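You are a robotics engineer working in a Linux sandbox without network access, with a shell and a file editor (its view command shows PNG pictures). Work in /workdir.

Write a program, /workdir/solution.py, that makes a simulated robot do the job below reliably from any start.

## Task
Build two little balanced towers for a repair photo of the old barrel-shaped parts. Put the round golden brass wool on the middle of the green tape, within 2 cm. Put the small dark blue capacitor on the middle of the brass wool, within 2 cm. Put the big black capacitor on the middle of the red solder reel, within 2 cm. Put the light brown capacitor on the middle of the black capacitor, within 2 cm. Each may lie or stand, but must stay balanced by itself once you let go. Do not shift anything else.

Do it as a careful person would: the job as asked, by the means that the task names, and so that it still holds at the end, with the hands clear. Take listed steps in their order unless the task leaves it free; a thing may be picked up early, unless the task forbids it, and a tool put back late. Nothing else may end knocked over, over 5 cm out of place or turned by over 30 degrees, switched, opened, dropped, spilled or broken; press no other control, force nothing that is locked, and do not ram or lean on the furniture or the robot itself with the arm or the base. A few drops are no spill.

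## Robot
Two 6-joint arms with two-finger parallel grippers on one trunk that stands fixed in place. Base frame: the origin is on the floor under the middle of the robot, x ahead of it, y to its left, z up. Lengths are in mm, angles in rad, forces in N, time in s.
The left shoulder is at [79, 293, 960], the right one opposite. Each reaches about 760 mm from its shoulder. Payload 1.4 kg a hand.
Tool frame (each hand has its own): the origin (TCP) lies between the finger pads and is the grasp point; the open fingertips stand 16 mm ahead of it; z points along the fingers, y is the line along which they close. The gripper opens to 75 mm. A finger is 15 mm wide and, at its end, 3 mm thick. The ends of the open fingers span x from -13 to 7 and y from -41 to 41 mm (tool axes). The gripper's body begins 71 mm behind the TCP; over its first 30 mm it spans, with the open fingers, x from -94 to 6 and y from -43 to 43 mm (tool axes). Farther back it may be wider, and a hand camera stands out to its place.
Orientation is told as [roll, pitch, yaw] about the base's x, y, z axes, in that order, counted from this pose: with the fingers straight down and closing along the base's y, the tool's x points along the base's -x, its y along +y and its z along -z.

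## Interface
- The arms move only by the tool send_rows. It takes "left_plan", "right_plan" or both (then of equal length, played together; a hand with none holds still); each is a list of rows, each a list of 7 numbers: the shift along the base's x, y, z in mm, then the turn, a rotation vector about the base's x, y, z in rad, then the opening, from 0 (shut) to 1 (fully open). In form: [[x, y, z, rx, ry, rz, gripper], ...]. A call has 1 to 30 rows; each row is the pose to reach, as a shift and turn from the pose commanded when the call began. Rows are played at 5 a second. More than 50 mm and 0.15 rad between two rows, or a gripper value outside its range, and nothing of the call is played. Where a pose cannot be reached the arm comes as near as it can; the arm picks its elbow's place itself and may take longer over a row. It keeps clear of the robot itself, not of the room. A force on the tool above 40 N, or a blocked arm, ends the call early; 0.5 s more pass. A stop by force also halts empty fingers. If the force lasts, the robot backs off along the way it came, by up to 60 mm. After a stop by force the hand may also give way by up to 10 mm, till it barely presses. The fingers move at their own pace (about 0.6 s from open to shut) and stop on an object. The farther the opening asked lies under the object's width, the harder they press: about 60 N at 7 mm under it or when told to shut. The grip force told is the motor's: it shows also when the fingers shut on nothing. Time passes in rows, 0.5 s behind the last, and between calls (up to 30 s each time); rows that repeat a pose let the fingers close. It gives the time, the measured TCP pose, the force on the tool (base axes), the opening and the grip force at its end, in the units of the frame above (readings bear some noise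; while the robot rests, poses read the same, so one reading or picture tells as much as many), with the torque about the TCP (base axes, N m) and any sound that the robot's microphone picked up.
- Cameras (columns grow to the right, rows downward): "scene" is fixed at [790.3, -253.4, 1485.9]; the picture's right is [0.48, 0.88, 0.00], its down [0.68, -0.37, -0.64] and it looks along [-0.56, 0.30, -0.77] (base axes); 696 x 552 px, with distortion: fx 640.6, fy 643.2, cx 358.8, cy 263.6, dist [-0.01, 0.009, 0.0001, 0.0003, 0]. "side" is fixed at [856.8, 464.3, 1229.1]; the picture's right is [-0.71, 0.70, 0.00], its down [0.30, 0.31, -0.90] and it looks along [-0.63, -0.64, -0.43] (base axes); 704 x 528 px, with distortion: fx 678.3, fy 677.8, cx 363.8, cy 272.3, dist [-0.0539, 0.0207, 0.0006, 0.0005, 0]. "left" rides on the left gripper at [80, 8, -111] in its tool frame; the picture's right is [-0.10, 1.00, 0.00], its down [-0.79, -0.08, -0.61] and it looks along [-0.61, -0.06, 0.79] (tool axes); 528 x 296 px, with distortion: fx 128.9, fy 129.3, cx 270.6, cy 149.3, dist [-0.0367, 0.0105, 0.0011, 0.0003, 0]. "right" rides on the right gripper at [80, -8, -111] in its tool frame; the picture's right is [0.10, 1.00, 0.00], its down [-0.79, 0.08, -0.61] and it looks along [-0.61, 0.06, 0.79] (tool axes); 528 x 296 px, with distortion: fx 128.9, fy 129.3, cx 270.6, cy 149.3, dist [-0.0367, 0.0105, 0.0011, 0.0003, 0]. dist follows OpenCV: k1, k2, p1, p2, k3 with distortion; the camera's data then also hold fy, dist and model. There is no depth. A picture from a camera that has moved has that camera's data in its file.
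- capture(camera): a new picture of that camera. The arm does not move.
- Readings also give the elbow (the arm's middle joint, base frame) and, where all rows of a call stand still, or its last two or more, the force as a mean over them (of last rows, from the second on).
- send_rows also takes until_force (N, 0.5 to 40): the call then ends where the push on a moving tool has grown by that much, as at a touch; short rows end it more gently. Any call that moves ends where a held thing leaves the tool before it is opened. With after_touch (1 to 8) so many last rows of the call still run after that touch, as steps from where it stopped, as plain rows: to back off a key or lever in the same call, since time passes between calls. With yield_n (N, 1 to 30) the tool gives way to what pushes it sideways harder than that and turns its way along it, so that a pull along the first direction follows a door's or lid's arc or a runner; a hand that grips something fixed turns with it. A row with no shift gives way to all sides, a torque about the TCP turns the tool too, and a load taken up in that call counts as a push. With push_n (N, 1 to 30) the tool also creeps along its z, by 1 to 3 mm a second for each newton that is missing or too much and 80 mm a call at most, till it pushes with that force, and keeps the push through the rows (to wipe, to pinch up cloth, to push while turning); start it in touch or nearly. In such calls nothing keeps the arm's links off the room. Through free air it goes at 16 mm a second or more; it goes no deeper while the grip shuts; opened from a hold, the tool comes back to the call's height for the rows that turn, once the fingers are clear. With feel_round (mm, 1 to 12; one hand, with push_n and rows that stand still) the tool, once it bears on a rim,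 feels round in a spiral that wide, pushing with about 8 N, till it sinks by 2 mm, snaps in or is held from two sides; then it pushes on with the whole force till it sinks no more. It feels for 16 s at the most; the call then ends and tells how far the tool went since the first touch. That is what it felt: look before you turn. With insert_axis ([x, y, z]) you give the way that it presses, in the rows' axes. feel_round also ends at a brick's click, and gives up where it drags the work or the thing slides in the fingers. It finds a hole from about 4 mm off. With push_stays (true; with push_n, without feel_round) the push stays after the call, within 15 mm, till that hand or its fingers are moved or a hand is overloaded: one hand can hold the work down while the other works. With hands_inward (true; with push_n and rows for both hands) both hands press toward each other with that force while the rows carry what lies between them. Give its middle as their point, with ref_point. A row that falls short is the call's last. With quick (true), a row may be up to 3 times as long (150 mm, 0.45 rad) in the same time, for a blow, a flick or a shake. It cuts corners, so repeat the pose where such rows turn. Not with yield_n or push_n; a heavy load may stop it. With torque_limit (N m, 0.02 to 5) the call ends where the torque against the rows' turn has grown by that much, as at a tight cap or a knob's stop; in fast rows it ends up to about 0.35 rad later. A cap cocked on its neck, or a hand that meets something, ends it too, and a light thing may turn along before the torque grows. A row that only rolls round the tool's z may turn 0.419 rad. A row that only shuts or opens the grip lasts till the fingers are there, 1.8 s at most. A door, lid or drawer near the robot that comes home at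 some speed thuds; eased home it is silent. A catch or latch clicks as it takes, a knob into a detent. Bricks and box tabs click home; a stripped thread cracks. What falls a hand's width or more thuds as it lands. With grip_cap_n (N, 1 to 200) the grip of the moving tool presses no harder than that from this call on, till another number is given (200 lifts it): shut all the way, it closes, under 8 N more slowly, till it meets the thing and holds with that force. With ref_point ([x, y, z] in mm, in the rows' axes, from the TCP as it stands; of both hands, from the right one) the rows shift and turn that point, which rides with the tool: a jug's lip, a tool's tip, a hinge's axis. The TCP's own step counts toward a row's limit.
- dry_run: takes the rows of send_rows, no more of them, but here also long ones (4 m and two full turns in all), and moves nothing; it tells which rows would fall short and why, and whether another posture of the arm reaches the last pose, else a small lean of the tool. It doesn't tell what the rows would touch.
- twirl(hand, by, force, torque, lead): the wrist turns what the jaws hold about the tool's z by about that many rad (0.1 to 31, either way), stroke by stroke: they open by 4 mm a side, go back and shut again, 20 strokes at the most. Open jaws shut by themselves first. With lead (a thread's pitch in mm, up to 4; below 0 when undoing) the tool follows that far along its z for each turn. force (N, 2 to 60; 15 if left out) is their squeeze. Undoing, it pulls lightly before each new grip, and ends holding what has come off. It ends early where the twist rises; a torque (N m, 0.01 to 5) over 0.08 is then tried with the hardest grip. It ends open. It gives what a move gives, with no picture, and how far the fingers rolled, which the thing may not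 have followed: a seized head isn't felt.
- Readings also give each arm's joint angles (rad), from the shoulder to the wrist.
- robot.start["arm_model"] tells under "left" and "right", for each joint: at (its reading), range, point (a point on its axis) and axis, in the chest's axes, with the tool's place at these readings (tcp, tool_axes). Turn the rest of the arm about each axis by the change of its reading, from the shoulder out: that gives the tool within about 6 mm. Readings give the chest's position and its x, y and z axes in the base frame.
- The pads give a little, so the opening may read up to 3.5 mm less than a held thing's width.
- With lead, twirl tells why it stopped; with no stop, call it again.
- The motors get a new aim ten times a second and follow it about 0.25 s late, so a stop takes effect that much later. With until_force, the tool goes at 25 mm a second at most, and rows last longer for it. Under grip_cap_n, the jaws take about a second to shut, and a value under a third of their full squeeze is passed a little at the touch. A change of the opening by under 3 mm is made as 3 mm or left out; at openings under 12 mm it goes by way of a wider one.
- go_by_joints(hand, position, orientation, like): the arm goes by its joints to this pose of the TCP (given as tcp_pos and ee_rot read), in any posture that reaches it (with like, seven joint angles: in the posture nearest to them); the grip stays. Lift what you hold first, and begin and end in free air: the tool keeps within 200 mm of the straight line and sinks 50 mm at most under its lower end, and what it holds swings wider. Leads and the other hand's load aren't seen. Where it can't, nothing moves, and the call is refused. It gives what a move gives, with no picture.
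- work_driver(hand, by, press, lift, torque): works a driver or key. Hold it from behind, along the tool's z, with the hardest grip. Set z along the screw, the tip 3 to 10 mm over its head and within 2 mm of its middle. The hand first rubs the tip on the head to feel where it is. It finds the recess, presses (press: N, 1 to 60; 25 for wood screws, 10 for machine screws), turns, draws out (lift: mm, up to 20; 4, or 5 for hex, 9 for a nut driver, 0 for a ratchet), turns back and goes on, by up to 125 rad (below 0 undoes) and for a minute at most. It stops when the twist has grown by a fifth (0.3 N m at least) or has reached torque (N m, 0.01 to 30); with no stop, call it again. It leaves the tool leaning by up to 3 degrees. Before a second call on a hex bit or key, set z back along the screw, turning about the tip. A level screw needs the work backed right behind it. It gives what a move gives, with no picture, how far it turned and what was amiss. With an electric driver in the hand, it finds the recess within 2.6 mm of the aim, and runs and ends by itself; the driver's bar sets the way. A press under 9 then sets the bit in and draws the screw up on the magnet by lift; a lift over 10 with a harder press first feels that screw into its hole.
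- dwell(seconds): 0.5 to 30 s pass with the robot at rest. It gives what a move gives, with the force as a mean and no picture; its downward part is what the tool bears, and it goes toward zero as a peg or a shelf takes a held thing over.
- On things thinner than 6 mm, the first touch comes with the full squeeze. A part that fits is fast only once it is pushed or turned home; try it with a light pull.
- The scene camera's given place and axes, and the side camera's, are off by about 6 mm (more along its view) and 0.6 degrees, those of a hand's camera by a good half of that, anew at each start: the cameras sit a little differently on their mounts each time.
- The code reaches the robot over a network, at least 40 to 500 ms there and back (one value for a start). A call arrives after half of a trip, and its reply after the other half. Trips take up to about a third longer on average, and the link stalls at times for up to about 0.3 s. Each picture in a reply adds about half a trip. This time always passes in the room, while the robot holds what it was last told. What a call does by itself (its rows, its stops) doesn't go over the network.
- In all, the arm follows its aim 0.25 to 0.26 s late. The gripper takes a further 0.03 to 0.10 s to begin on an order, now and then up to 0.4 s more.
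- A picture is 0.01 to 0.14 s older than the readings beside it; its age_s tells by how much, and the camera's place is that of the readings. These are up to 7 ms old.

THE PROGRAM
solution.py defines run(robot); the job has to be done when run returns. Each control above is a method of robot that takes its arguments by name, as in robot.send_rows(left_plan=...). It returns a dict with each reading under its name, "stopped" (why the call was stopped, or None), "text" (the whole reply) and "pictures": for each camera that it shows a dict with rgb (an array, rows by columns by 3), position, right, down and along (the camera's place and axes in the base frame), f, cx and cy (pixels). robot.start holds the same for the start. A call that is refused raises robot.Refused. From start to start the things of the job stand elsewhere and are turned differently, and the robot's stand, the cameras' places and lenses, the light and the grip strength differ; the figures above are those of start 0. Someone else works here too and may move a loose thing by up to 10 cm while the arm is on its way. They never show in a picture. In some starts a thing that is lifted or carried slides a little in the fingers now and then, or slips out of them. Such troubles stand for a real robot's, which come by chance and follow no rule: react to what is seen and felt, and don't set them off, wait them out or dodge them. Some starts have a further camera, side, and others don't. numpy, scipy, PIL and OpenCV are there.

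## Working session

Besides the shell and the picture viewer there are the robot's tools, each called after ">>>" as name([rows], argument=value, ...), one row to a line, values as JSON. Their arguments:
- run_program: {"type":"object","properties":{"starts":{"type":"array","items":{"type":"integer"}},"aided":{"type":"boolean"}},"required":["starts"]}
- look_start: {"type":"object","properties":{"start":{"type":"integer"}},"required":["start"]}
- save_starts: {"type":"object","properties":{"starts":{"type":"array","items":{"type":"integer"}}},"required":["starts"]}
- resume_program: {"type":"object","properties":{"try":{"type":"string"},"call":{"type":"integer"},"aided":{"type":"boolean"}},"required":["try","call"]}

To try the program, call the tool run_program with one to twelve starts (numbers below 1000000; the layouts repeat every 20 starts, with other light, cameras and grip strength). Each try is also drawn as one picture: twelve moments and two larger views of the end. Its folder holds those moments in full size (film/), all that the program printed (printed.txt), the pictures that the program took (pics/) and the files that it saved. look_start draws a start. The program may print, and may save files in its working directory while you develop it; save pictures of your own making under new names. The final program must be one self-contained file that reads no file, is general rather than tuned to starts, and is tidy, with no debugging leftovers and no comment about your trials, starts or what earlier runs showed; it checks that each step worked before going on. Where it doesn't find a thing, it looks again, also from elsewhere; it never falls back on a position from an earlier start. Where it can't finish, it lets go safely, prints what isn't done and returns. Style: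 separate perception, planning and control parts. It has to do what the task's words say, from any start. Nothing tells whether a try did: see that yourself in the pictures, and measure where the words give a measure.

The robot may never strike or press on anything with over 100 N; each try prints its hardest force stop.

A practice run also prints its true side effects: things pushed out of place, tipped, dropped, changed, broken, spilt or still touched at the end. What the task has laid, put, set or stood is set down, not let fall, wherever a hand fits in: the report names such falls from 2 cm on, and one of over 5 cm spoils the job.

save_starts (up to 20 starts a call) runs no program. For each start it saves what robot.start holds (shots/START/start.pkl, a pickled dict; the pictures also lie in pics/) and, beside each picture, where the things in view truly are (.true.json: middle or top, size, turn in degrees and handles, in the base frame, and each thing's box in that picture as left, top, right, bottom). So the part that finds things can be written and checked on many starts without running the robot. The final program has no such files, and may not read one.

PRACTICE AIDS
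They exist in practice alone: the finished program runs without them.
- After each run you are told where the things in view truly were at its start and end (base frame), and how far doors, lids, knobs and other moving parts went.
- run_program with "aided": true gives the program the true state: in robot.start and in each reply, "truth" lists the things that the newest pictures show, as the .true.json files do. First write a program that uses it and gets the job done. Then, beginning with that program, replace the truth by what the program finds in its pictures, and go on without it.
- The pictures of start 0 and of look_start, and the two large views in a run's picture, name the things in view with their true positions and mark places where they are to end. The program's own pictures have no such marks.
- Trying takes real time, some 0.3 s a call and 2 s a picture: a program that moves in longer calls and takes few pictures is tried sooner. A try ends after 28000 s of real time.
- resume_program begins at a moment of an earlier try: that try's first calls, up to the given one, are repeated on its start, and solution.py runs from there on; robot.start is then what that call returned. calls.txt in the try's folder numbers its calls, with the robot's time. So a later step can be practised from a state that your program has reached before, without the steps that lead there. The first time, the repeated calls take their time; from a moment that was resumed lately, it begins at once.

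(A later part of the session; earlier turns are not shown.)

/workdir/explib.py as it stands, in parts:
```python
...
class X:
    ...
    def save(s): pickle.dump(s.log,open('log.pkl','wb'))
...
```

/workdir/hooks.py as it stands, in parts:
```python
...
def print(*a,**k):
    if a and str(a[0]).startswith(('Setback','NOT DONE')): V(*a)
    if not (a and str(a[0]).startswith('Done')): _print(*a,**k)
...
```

>>> run_program(starts=[300,301,302,303,304,305,306,307,308,309])

```text
start 300: the program ran to its end; ended at 229 s after 136 calls; force stops 0; side effects: none; picture: runs/035_start300/film.png
truly, at the start (base frame, mm): brass wool middle [407.0, -119.0, 794.0], turned -109.0 degrees; insulating tape middle [498.0, -146.0, 789.0], turned 173.0 degrees; dark blue capacitor middle [461.0, 140.0, 788.0], turned 165.0 degrees; big black capacitor middle [396.0, 77.0, 791.0], turned 25.0 degrees; reel of solder wire middle [510.0, -25.0, 794.0], turned 8.0 degrees; bulged brown capacitor middle [514.0, 119.0, 789.0], turned 108.0 degrees; green penlight cell middle [640.0, 80.0, 787.0], turned -66.0 degrees; pliers middle [647.0, 261.0, 788.0], turned -106.0 degrees; white penlight cell middle [648.0, 18.0, 787.0], turned -138.0 degrees; cement resistor middle [650.0, -270.0, 784.0], turned -20.0 degrees; green timing board middle [680.0, -160.0, 785.0], turned -90.0 degrees
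truly, at the end (base frame, mm): brass wool middle [498.0, -147.0, 813.0], turned -119.0 degrees; insulating tape middle [498.0, -146.0, 789.0], turned 173.0 degrees; dark blue capacitor middle [499.0, -148.0, 836.0], turned 131.0 degrees; big black capacitor middle [503.0, -34.0, 819.0], turned -39.0 degrees; reel of solder wire middle [510.0, -25.0, 794.0], turned 8.0 degrees; bulged brown capacitor middle [502.0, -33.0, 839.0], turned 140.0 degrees; dusting brush middle [637.0, 490.0, 788.0], turned -89.0 degrees
truly, parts that move: test socket switch turns from -12 (shut) to 12 (open) degrees: 12 at the start, 12 to 12 on the way, 12 at the end; soldering station switch turns from -12 (shut) to 12 (open) degrees: -12 at the start, -12 to -12 on the way, -12 at the end; flux remover spray trigger turns from 0 (shut) to 20 (open) degrees: -0 at the start, -0 to -0 on the way, -0 at the end; desk fan speed dial turns from 0 (shut) to 120 (open) degrees: 0 at the start, 0 to 0 on the way, 0 at the end
Done: the brass wool on the middle of the green tape.
Done: the dark blue capacitor on the middle of the brass wool.
Done: the big black capacitor on the middle of the red reel.
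Done: the light brown capacitor on the middle of the big black capacitor.

start 301: the program ran to its end; ended at 212 s after 146 calls; force stops 0; side effects: none; picture: runs/035_start301/film.png
truly, at the start (base frame, mm): brass wool middle [512.0, -114.0, 794.0], turned -55.0 degrees; insulating tape middle [478.0, 3.0, 789.0], turned 26.0 degrees; dark blue capacitor middle [315.0, -26.0, 788.0], turned -61.0 degrees; big black capacitor middle [326.0, 73.0, 791.0], turned 178.0 degrees; reel of solder wire middle [418.0, 121.0, 794.0], turned 56.0 degrees; bulged brown capacitor middle [334.0, -127.0, 789.0], turned 95.0 degrees; pliers middle [597.0, 211.0, 788.0], turned -106.0 degrees; green penlight cell middle [590.0, 30.0, 787.0], turned -66.0 degrees; white penlight cell middle [598.0, -32.0, 787.0], turned -138.0 degrees; green timing board middle [630.0, -210.0, 785.0], turned -90.0 degrees; cement resistor middle [600.0, -320.0, 784.0], turned -20.0 degrees; flux brush middle [685.0, 200.0, 788.0], turned -77.0 degrees; cross screwdriver middle [675.0, -15.0, 795.0], turned -107.0 degrees; dusting brush middle [587.0, 440.0, 788.0], turned -89.0 degrees
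truly, at the end (base frame, mm): brass wool middle [477.0, 3.0, 813.0], turned -35.0 degrees; insulating tape middle [478.0, 3.0, 789.0], turned 26.0 degrees; dark blue capacitor middle [474.0, 6.0, 836.0], turned -41.0 degrees; big black capacitor middle [416.0, 112.0, 819.0], turned 149.0 degrees; reel of solder wire middle [418.0, 121.0, 794.0], turned 56.0 degrees; bulged brown capacitor middle [407.0, 116.0, 839.0], turned 149.0 degrees; dusting brush middle [587.0, 440.0, 788.0], turned -89.0 degrees; sponge middle [560.0, 640.0, 796.0]; cement resistor middle [600.0, -320.0, 784.0], turned -20.0 degrees; pliers middle [597.0, 211.0, 788.0], turned -106.0 degrees
truly, parts that move: desk fan speed dial turns from 0 (shut) to 120 (open) degrees: 0 at the start, 0 to 0 on the way, 0 at the end; desk fan vanes turns from 0 (shut) to 180 (open) degrees: 0 at the start, 0 to 0 on the way, 0 at the end
Done: the brass wool on the middle of the green tape.
Done: the dark blue capacitor on the middle of the brass wool.
Done: the big black capacitor on the middle of the red reel.
Done: the light brown capacitor on the middle of the big black capacitor.

start 302: the program ran to its end; ended at 248 s after 141 calls; force stops 0; side effects: none; picture: runs/035_start302/film.png
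truly, at the start (base frame, mm): brass wool middle [446.0, -199.0, 794.0], turned -176.0 degrees; insulating tape middle [560.0, -183.0, 789.0], turned -94.0 degrees; dark blue capacitor middle [540.0, 80.0, 788.0], turned 50.0 degrees; big black capacitor middle [512.0, 147.0, 791.0], turned 12.0 degrees; reel of solder wire middle [590.0, 166.0, 794.0], turned 173.0 degrees; bulged brown capacitor middle [417.0, 167.0, 789.0], turned 169.0 degrees; pliers middle [697.0, 261.0, 788.0], turned -106.0 degrees; green penlight cell middle [690.0, 80.0, 787.0], turned -66.0 degrees; test socket switch middle [420.0, -750.0, 690.0], turned to 12.0 degrees (shut -12.0, open 12.0); white penlight cell middle [698.0, 18.0, 787.0], turned -138.0 degrees
truly, at the end (base frame, mm): brass wool middle [558.0, -185.0, 813.0], turned 174.0 degrees; insulating tape middle [560.0, -183.0, 789.0], turned -94.0 degrees; dark blue capacitor middle [559.0, -185.0, 836.0], turned 10.0 degrees; big black capacitor middle [601.0, 170.0, 819.0], turned -10.0 degrees; reel of solder wire middle [591.0, 166.0, 794.0], turned 173.0 degrees; bulged brown capacitor middle [601.0, 172.0, 839.0], turned 170.0 degrees
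truly, parts that move: test socket switch turns from -12 (shut) to 12 (open) degrees: 12 at the start, 12 to 12 on the way, 12 at the end; soldering station switch turns from -12 (shut) to 12 (open) degrees: -12 at the start, -12 to -12 on the way, -12 at the end; temperature dial turns from -120 (shut) to 120 (open) degrees: -120 at the start, -120 to -120 on the way, -120 at the end; desk fan speed dial turns from 0 (shut) to 120 (open) degrees: 0 at the start, 0 to 0 on the way, 0 at the end; desk fan vanes turns from 0 (shut) to 180 (open) degrees: 0 at the start, 0 to 0 on the way, 0 at the end
Done: the brass wool on the middle of the green tape.
Done: the dark blue capacitor on the middle of the brass wool.
Done: the big black capacitor on the middle of the red reel.
Done: the light brown capacitor on the middle of the big black capacitor.

start 303: the program ran to its end; ended at 236 s after 148 calls; force stops 0; side effects: none; picture: runs/035_start303/film.png
truly, at the start (base frame, mm): brass wool middle [476.0, -113.0, 794.0], turned -115.0 degrees; insulating tape middle [506.0, -23.0, 789.0], turned -44.0 degrees; dark blue capacitor middle [453.0, 177.0, 788.0], turned 31.0 degrees; big black capacitor middle [405.0, 46.0, 791.0], turned -5.0 degrees; reel of solder wire middle [558.0, 155.0, 794.0], turned 83.0 degrees; bulged brown capacitor middle [397.0, 117.0, 789.0], turned 59.0 degrees; green penlight cell middle [640.0, 130.0, 787.0], turned -66.0 degrees; pliers middle [647.0, 311.0, 788.0], turned -106.0 degrees; white penlight cell middle [648.0, 68.0, 787.0], turned -138.0 degrees; test socket switch middle [370.0, -700.0, 690.0], turned to 12.0 degrees (shut -12.0, open 12.0); spare cord plug middle [525.0, -704.0,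 787.0], turned -90.0 degrees; brass spring middle [407.0, -802.0, 805.0], turned 118.0 degrees; rosin stick middle [436.0, -799.0, 808.0], turned -92.0 degrees; black parts tin middle [442.0, -801.0, 791.0], turned -90.0 degrees; cross screwdriver middle [725.0, 85.0, 795.0], turned -107.0 degrees; flux brush middle [735.0, 300.0, 788.0], turned -77.0 degrees
truly, at the end (base frame, mm): brass wool middle [504.0, -24.0, 813.0], turned -124.0 degrees; insulating tape middle [506.0, -23.0, 789.0], turned -44.0 degrees; dark blue capacitor middle [504.0, -24.0, 836.0], turned -41.0 degrees; big black capacitor middle [558.0, 147.0, 819.0], turned -21.0 degrees; reel of solder wire middle [558.0, 155.0, 794.0], turned 83.0 degrees; bulged brown capacitor middle [554.0, 149.0, 839.0], turned 159.0 degrees; dusting brush middle [637.0, 540.0, 788.0], turned -89.0 degrees; spare cord plug middle [525.0, -704.0, 787.0], turned -90.0 degrees; brass spring middle [407.0, -802.0, 805.0], turned 118.0 degrees; rosin stick middle [436.0, -799.0, 808.0], turned -92.0 degrees; pliers middle [647.0, 311.0, 788.0], turned -106.0 degrees
truly, parts that move: test socket switch turns from -12 (shut) to 12 (open) degrees: 12 at the start, 12 to 12 on the way, 12 at the end; soldering station switch turns from -12 (shut) to 12 (open) degrees: -12 at the start, -12 to -12 on the way, -12 at the end; desk fan speed dial turns from 0 (shut) to 120 (open) degrees: 0 at the start, 0 to 0 on the way, 0 at the end; desk fan vanes turns from 0 (shut) to 180 (open) degrees: 0 at the start, 0 to 0 on the way, 0 at the end
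Setback: the brass wool has been moved.
Done: the brass wool on the middle of the green tape.
Done: the dark blue capacitor on the middle of the brass wool.
Done: the big black capacitor on the middle of the red reel.
Done: the light brown capacitor on the middle of the big black capacitor.

start 304: the program ran to its end; ended at 212 s after 139 calls; force stops 0; side effects: none; picture: runs/035_start304/film.png
truly, at the start (base frame, mm): brass wool middle [487.0, -172.0, 794.0], turned -3.0 degrees; insulating tape middle [615.0, -135.0, 789.0], turned -30.0 degrees; dark blue capacitor middle [534.0, -104.0, 788.0], turned 21.0 degrees; big black capacitor middle [426.0, 158.0, 791.0], turned 63.0 degrees; reel of solder wire middle [562.0, 162.0, 794.0], turned -143.0 degrees; bulged brown capacitor middle [456.0, 84.0, 789.0], turned 103.0 degrees; pliers middle [697.0, 261.0, 788.0], turned -106.0 degrees; green penlight cell middle [690.0, 80.0, 787.0], turned -66.0 degrees; white penlight cell middle [698.0, 18.0, 787.0], turned -138.0 degrees; test socket switch middle [420.0, -750.0, 690.0], turned to 12.0 degrees (shut -12.0, open 12.0)
truly, at the end (base frame, mm): brass wool middle [618.0, -134.0, 813.0], turned -4.0 degrees; insulating tape middle [615.0, -135.0, 789.0], turned -30.0 degrees; dark blue capacitor middle [614.0, -138.0, 836.0], turned 20.0 degrees; big black capacitor middle [565.0, 173.0, 819.0], turned -10.0 degrees; reel of solder wire middle [562.0, 162.0, 794.0], turned -144.0 degrees; bulged brown capacitor middle [562.0, 174.0, 839.0], turned 168.0 degrees
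truly, parts that move: test socket switch turns from -12 (shut) to 12 (open) degrees: 12 at the start, 12 to 12 on the way, 12 at the end; soldering station switch turns from -12 (shut) to 12 (open) degrees: -12 at the start, -12 to -12 on the way, -12 at the end; flux remover spray trigger turns from 0 (shut) to 20 (open) degrees: -0 at the start, -0 to -0 on the way, -0 at the end; desk fan speed dial turns from 0 (shut) to 120 (open) degrees: 0 at the start, 0 to 0 on the way, 0 at the end
Done: the brass wool on the middle of the green tape.
Done: the dark blue capacitor on the middle of the brass wool.
Done: the big black capacitor on the middle of the red reel.
Done: the light brown capacitor on the middle of the big black capacitor.

start 305: the program ran to its end; ended at 245 s after 134 calls; force stops 0; side effects: none; picture: runs/035_start305/film.png
truly, at the start (base frame, mm): brass wool middle [335.0, -189.0, 794.0], turned 133.0 degrees; insulating tape middle [487.0, -28.0, 789.0], turned -77.0 degrees; dark blue capacitor middle [395.0, 72.0, 788.0], turned -67.0 degrees; big black capacitor middle [388.0, 187.0, 791.0], turned -60.0 degrees; reel of solder wire middle [468.0, 72.0, 794.0], turned -83.0 degrees; bulged brown capacitor middle [310.0, -32.0, 789.0], turned 80.0 degrees; white penlight cell middle [598.0, 18.0, 787.0], turned -138.0 degrees; cement resistor middle [600.0, -270.0, 784.0], turned -20.0 degrees; green timing board middle [630.0, -160.0, 785.0], turned -90.0 degrees; green penlight cell middle [590.0, 80.0, 787.0], turned -66.0 degrees; pliers middle [597.0, 261.0, 788.0], turned -106.0 degrees; cross screwdriver middle [675.0, 35.0, 795.0], turned -107.0 degrees
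truly, at the end (base frame, mm): brass wool middle [490.0, -26.0, 813.0], turned 143.0 degrees; insulating tape middle [487.0, -28.0, 789.0], turned -77.0 degrees; dark blue capacitor middle [488.0, -25.0, 836.0], turned -41.0 degrees; big black capacitor middle [455.0, 83.0, 819.0], turned -30.0 degrees; reel of solder wire middle [468.0, 71.0, 794.0], turned -83.0 degrees; bulged brown capacitor middle [453.0, 84.0, 839.0], turned 150.0 degrees; dusting brush middle [587.0, 490.0, 788.0], turned -89.0 degrees; pliers middle [597.0, 261.0, 788.0], turned -106.0 degrees; cement resistor middle [600.0, -270.0, 784.0], turned -20.0 degrees; spare cord plug middle [475.0, -754.0, 787.0], turned -90.0 degrees
truly, parts that move: test socket switch turns from -12 (shut) to 12 (open) degrees: 12 at the start, 12 to 12 on the way, 12 at the end; desk fan speed dial turns from 0 (shut) to 120 (open) degrees: 0 at the start, 0 to 0 on the way, 0 at the end; flux remover spray trigger turns from 0 (shut) to 20 (open) degrees: -0 at the start, -0 to -0 on the way, -0 at the end; desk fan vanes turns from 0 (shut) to 180 (open) degrees: 0 at the start, 0 to 0 on the way, 0 at the end
Done: the brass wool on the middle of the green tape.
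Done: the dark blue capacitor on the middle of the brass wool.
Done: the big black capacitor on the middle of the red reel.
Done: the light brown capacitor on the middle of the big black capacitor.

start 306: the program ran to its end; ended at 349 s after 160 calls; force stops 0; side effects: none; picture: runs/035_start306/film.png
truly, at the start (base frame, mm): brass wool middle [505.0, -189.0, 794.0], turned 87.0 degrees; insulating tape middle [598.0, -92.0, 789.0], turned -90.0 degrees; dark blue capacitor middle [512.0, -26.0, 788.0], turned -79.0 degrees; big black capacitor middle [570.0, 98.0, 791.0], turned 166.0 degrees; reel of solder wire middle [573.0, -1.0, 794.0], turned -93.0 degrees; bulged brown capacitor middle [502.0, -91.0, 789.0], turned -146.0 degrees; green penlight cell middle [690.0, 30.0, 787.0], turned -66.0 degrees; pliers middle [697.0, 211.0, 788.0], turned -106.0 degrees
truly, at the end (base frame, mm): brass wool middle [600.0, -90.0, 813.0], turned 96.0 degrees; insulating tape middle [598.0, -92.0, 789.0], turned -90.0 degrees; dark blue capacitor middle [603.0, -91.0, 836.0], turned -161.0 degrees; big black capacitor middle [571.0, 13.0, 819.0], turned -171.0 degrees; reel of solder wire middle [573.0, -1.0, 794.0], turned -93.0 degrees; bulged brown capacitor middle [566.0, 11.0, 839.0], turned -171.0 degrees
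truly, parts that move: desk fan speed dial turns from 0 (shut) to 120 (open) degrees: 0 at the start, 0 to 0 on the way, 0 at the end; flux remover spray trigger turns from 0 (shut) to 20 (open) degrees: -0 at the start, -0 to -0 on the way, -0 at the end; desk fan vanes turns from 0 (shut) to 180 (open) degrees: 0 at the start, 0 to 0 on the way, 0 at the end
Done: the brass wool on the middle of the green tape.
Done: the dark blue capacitor on the middle of the brass wool.
Done: the big black capacitor on the middle of the red reel.
Done: the light brown capacitor on the middle of the big black capacitor.

start 307: the program ran to its end; ended at 248 s after 147 calls; force stops 0; side effects: none; picture: runs/035_start307/film.png
truly, at the start (base frame, mm): brass wool middle [444.0, -186.0, 794.0], turned -20.0 degrees; insulating tape middle [539.0, -57.0, 789.0], turned -84.0 degrees; dark blue capacitor middle [567.0, -129.0, 788.0], turned -99.0 degrees; big black capacitor middle [504.0, 24.0, 791.0], turned 106.0 degrees; reel of solder wire middle [582.0, 58.0, 794.0], turned -2.0 degrees; bulged brown capacitor middle [448.0, -114.0, 789.0], turned -62.0 degrees; cement resistor middle [700.0, -270.0, 784.0], turned -20.0 degrees; green timing board middle [730.0, -160.0, 785.0], turned -90.0 degrees
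truly, at the end (base frame, mm): brass wool middle [540.0, -55.0, 813.0], turned -8.0 degrees; insulating tape middle [539.0, -57.0, 789.0], turned -84.0 degrees; dark blue capacitor middle [546.0, -54.0, 836.0], turned -150.0 degrees; big black capacitor middle [581.0, 48.0, 819.0], turned 151.0 degrees; reel of solder wire middle [582.0, 58.0, 794.0], turned -2.0 degrees; bulged brown capacitor middle [577.0, 52.0, 839.0], turned -30.0 degrees
truly, parts that move: desk fan speed dial turns from 0 (shut) to 120 (open) degrees: 0 at the start, 0 to 0 on the way, 0 at the end; soldering station switch turns from -12 (shut) to 12 (open) degrees: -12 at the start, -12 to -12 on the way, -12 at the end; temperature dial turns from -120 (shut) to 120 (open) degrees: -120 at the start, -120 to -120 on the way, -120 at the end; flux remover spray trigger turns from 0 (shut) to 20 (open) degrees: -0 at the start, -0 to -0 on the way, -0 at the end; desk fan vanes turns from 0 (shut) to 180 (open) degrees: 0 at the start, 0 to 0 on the way, 0 at the end
Done: the brass wool on the middle of the green tape.
Done: the dark blue capacitor on the middle of the brass wool.
Done: the big black capacitor on the middle of the red reel.
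Done: the light brown capacitor on the middle of the big black capacitor.

start 308: the program ran to its end; ended at 260 s after 143 calls; force stops 0; side effects: none; picture: runs/035_start308/film.png
truly, at the start (base frame, mm): brass wool middle [425.0, -102.0, 794.0], turned -144.0 degrees; insulating tape middle [462.0, -202.0, 789.0], turned -23.0 degrees; dark blue capacitor middle [507.0, 75.0, 788.0], turned -28.0 degrees; big black capacitor middle [489.0, 152.0, 791.0], turned -112.0 degrees; reel of solder wire middle [540.0, -26.0, 794.0], turned -102.0 degrees; bulged brown capacitor middle [426.0, -38.0, 789.0], turned -8.0 degrees; cement resistor middle [650.0, -320.0, 784.0], turned -20.0 degrees; green penlight cell middle [640.0, 30.0, 787.0], turned -66.0 degrees
truly, at the end (base frame, mm): brass wool middle [453.0, -194.0, 813.0], turned -168.0 degrees; insulating tape middle [461.0, -198.0, 789.0], turned -24.0 degrees; dark blue capacitor middle [458.0, -198.0, 836.0], turned -50.0 degrees; big black capacitor middle [539.0, -17.0, 819.0], turned 150.0 degrees; reel of solder wire middle [540.0, -26.0, 794.0], turned -102.0 degrees; bulged brown capacitor middle [539.0, -16.0, 839.0], turned -30.0 degrees; dusting brush middle [637.0, 440.0, 788.0], turned -89.0 degrees
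truly, parts that move: soldering station switch turns from -12 (shut) to 12 (open) degrees: -12 at the start, -12 to -12 on the way, -12 at the end; desk fan speed dial turns from 0 (shut) to 120 (open) degrees: 0 at the start, 0 to 0 on the way, 0 at the end; desk fan vanes turns from 0 (shut) to 180 (open) degrees: 0 at the start, 0 to 0 on the way, 0 at the end
Done: the brass wool on the middle of the green tape.
Done: the dark blue capacitor on the middle of the brass wool.
Done: the big black capacitor on the middle of the red reel.
Done: the light brown capacitor on the middle of the big black capacitor.

start 309: the program ran to its end; ended at 237 s after 139 calls; force stops 0; side effects: none; picture: runs/035_start309/film.png
truly, at the start (base frame, mm): brass wool middle [469.0, -185.0, 794.0], turned -54.0 degrees; insulating tape middle [513.0, -61.0, 789.0], turned -92.0 degrees; dark blue capacitor middle [489.0, 126.0, 788.0], turned 136.0 degrees; big black capacitor middle [465.0, 180.0, 791.0], turned 5.0 degrees; reel of solder wire middle [541.0, 49.0, 794.0], turned -68.0 degrees; bulged brown capacitor middle [379.0, 159.0, 789.0], turned -84.0 degrees; green penlight cell middle [640.0, 80.0, 787.0], turned -66.0 degrees; test socket switch middle [370.0, -750.0, 690.0], turned to 12.0 degrees (shut -12.0, open 12.0); pliers middle [647.0, 261.0, 788.0], turned -106.0 degrees; cement resistor middle [650.0, -270.0, 784.0], turned -20.0 degrees; spare cord plug middle [525.0, -754.0, 787.0], turned -90.0 degrees; white penlight cell middle [648.0, 18.0, 787.0], turned -138.0 degrees
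truly, at the end (base frame, mm): brass wool middle [512.0, -62.0, 813.0], turned -45.0 degrees; insulating tape middle [513.0, -61.0, 789.0], turned -92.0 degrees; dark blue capacitor middle [511.0, -62.0, 836.0], turned 139.0 degrees; big black capacitor middle [530.0, 56.0, 819.0], turned -31.0 degrees; reel of solder wire middle [541.0, 49.0, 794.0], turned -68.0 degrees; bulged brown capacitor middle [530.0, 56.0, 839.0], turned -30.0 degrees; dusting brush middle [637.0, 490.0, 788.0], turned -89.0 degrees
truly, parts that move: test socket switch turns from -12 (shut) to 12 (open) degrees: 12 at the start, 12 to 12 on the way, 12 at the end; soldering station switch turns from -12 (shut) to 12 (open) degrees: -12 at the start, -12 to -12 on the way, -12 at the end; desk fan speed dial turns from 0 (shut) to 120 (open) degrees: 0 at the start, 0 to 0 on the way, 0 at the end; desk fan vanes turns from 0 (shut) to 180 (open) degrees: 0 at the start, 0 to 0 on the way, 0 at the end
Done: the brass wool on the middle of the green tape.
Done: the dark blue capacitor on the middle of the brass wool.
Done: the big black capacitor on the middle of the red reel.
Done: the light brown capacitor on the middle of the big black capacitor.
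```

View /workdir/runs/035_start305/film.png

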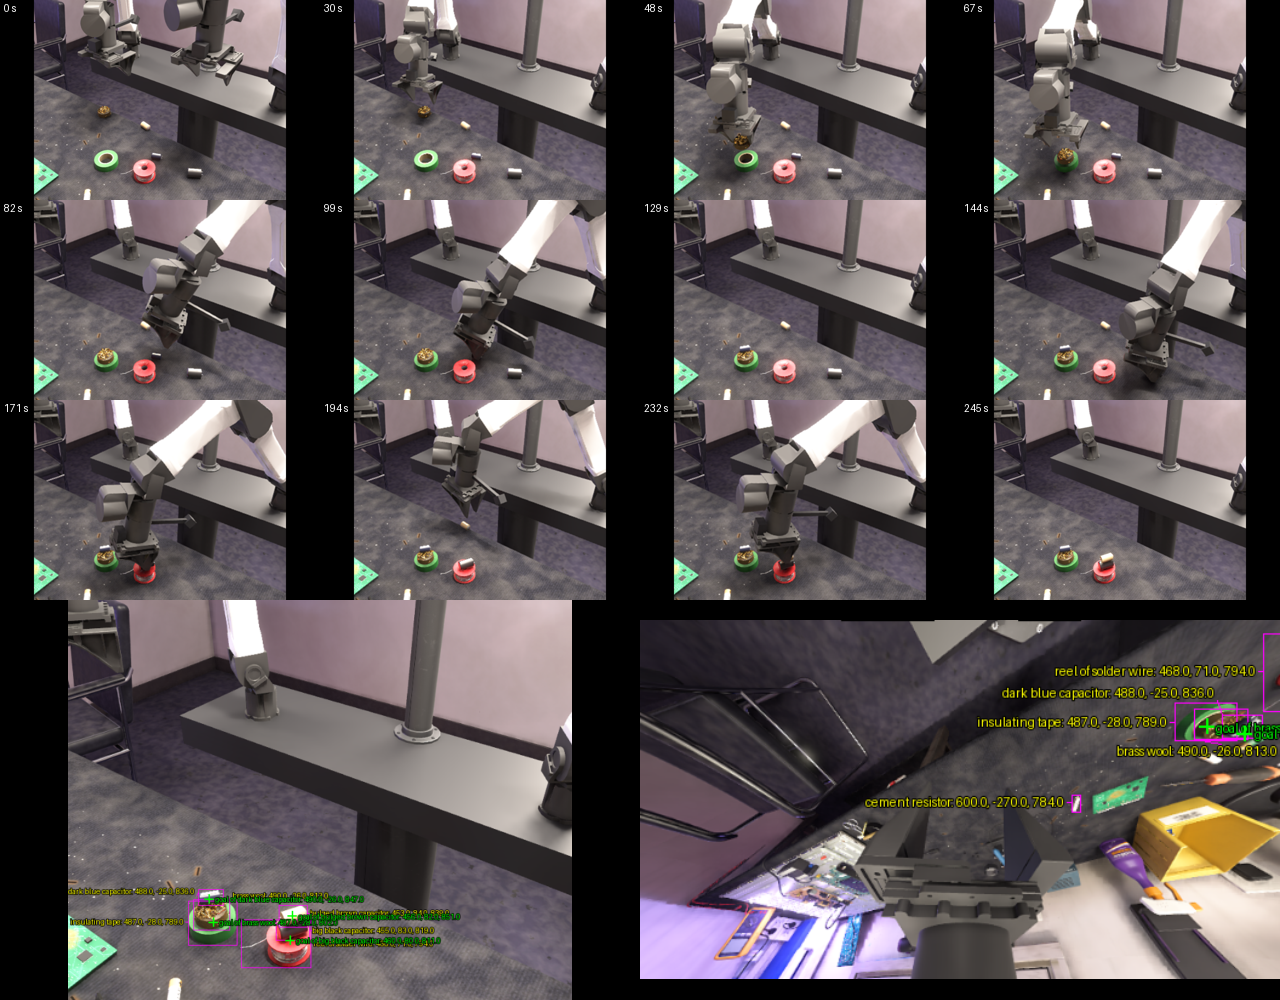

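```bash
cd /workdir && python3 -c "
from PIL import Image
im=Image.open('start0/pics/000_scene.png'); print(im.size)
im.resize((im.width*2,im.height*2),Image.BICUBIC).save('v/m.png')"; ls runs/035_start305 runs/035_start305/film; cat shots/0/pics/000_scene.true.json | head -c 1500
```

```text
(696, 552)
runs/035_start305:
calls.txt
film
film.png
pics
printed.txt
solution.py

runs/035_start305/film:
00_0s.png
01_30s.png
02_48s.png
03_67s.png
04_82s.png
05_99s.png
06_129s.png
07_144s.png
08_171s.png
09_194s.png
10_232s.png
11_245s.png
{"time_s": 0.0, "things": [{"name": "brass wool", "centre": [407.0, -119.0, 794.0], "size": [48.0, 46.0, 29.0], "yaw": -109.0, "tilt": 0, "foot_top_z": [780.0, 809.0], "box": [285, 356, 322, 395]}, {"name": "insulating tape", "centre": [498.0, -146.0, 789.0], "size": [62.0, 62.0, 19.0], "yaw": 173.0, "tilt": 0, "foot_top_z": [780.0, 799.0], "box": [288, 420, 343, 478]}, {"name": "dark blue capacitor", "centre": [461.0, 140.0, 788.0], "size": [28.0, 16.0, 16.0], "yaw": 165.0, "tilt": 0, "foot_top_z": [780.0, 796.0], "box": [490, 317, 508, 339]}, {"name": "big black capacitor", "centre": [396.0, 77.0, 791.0], "size": [37.0, 22.0, 22.0], "yaw": 25.0, "tilt": 0, "foot_top_z": [780.0, 802.0], "box": [418, 296, 448, 323]}, {"name": "reel of solder wire", "centre": [510.0, -25.0, 794.0], "size": [76.0, 70.0, 28.0], "yaw": 8.0, "tilt": 0, "foot_top_z": [780.0, 808.0], "box": [378, 380, 453, 434]}, {"name": "bulged brown capacitor", "centre": [514.0, 119.0, 789.0], "size": [34.0, 18.0, 18.0], "yaw": 108.0, "tilt": 0, "foot_top_z": [780.0, 798.0], "box": [497, 353, 522, 378]}, {"name": "pliers", "centre": [647.0, 261.0, 788.0], "size": [173.0, 40.0, 16.0], "yaw": -106.0, "tilt": 1, "foot_top_z": [778.0, 797.0], "handles": [[666.0, 298.0, 787.0]], "box":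 [608, 376, 724, 429]}, {"name": "green penlight cell", "centre": [640.0, 80.0, 787.0], "size": [50.0, 14.0, 14.0], "yaw": -66.0, "tilt": 0, "foot_top_z": [780.0, 794.0], "box": [534, 444, 564, 485]}, {"name": "white penlight cell", "cen
```

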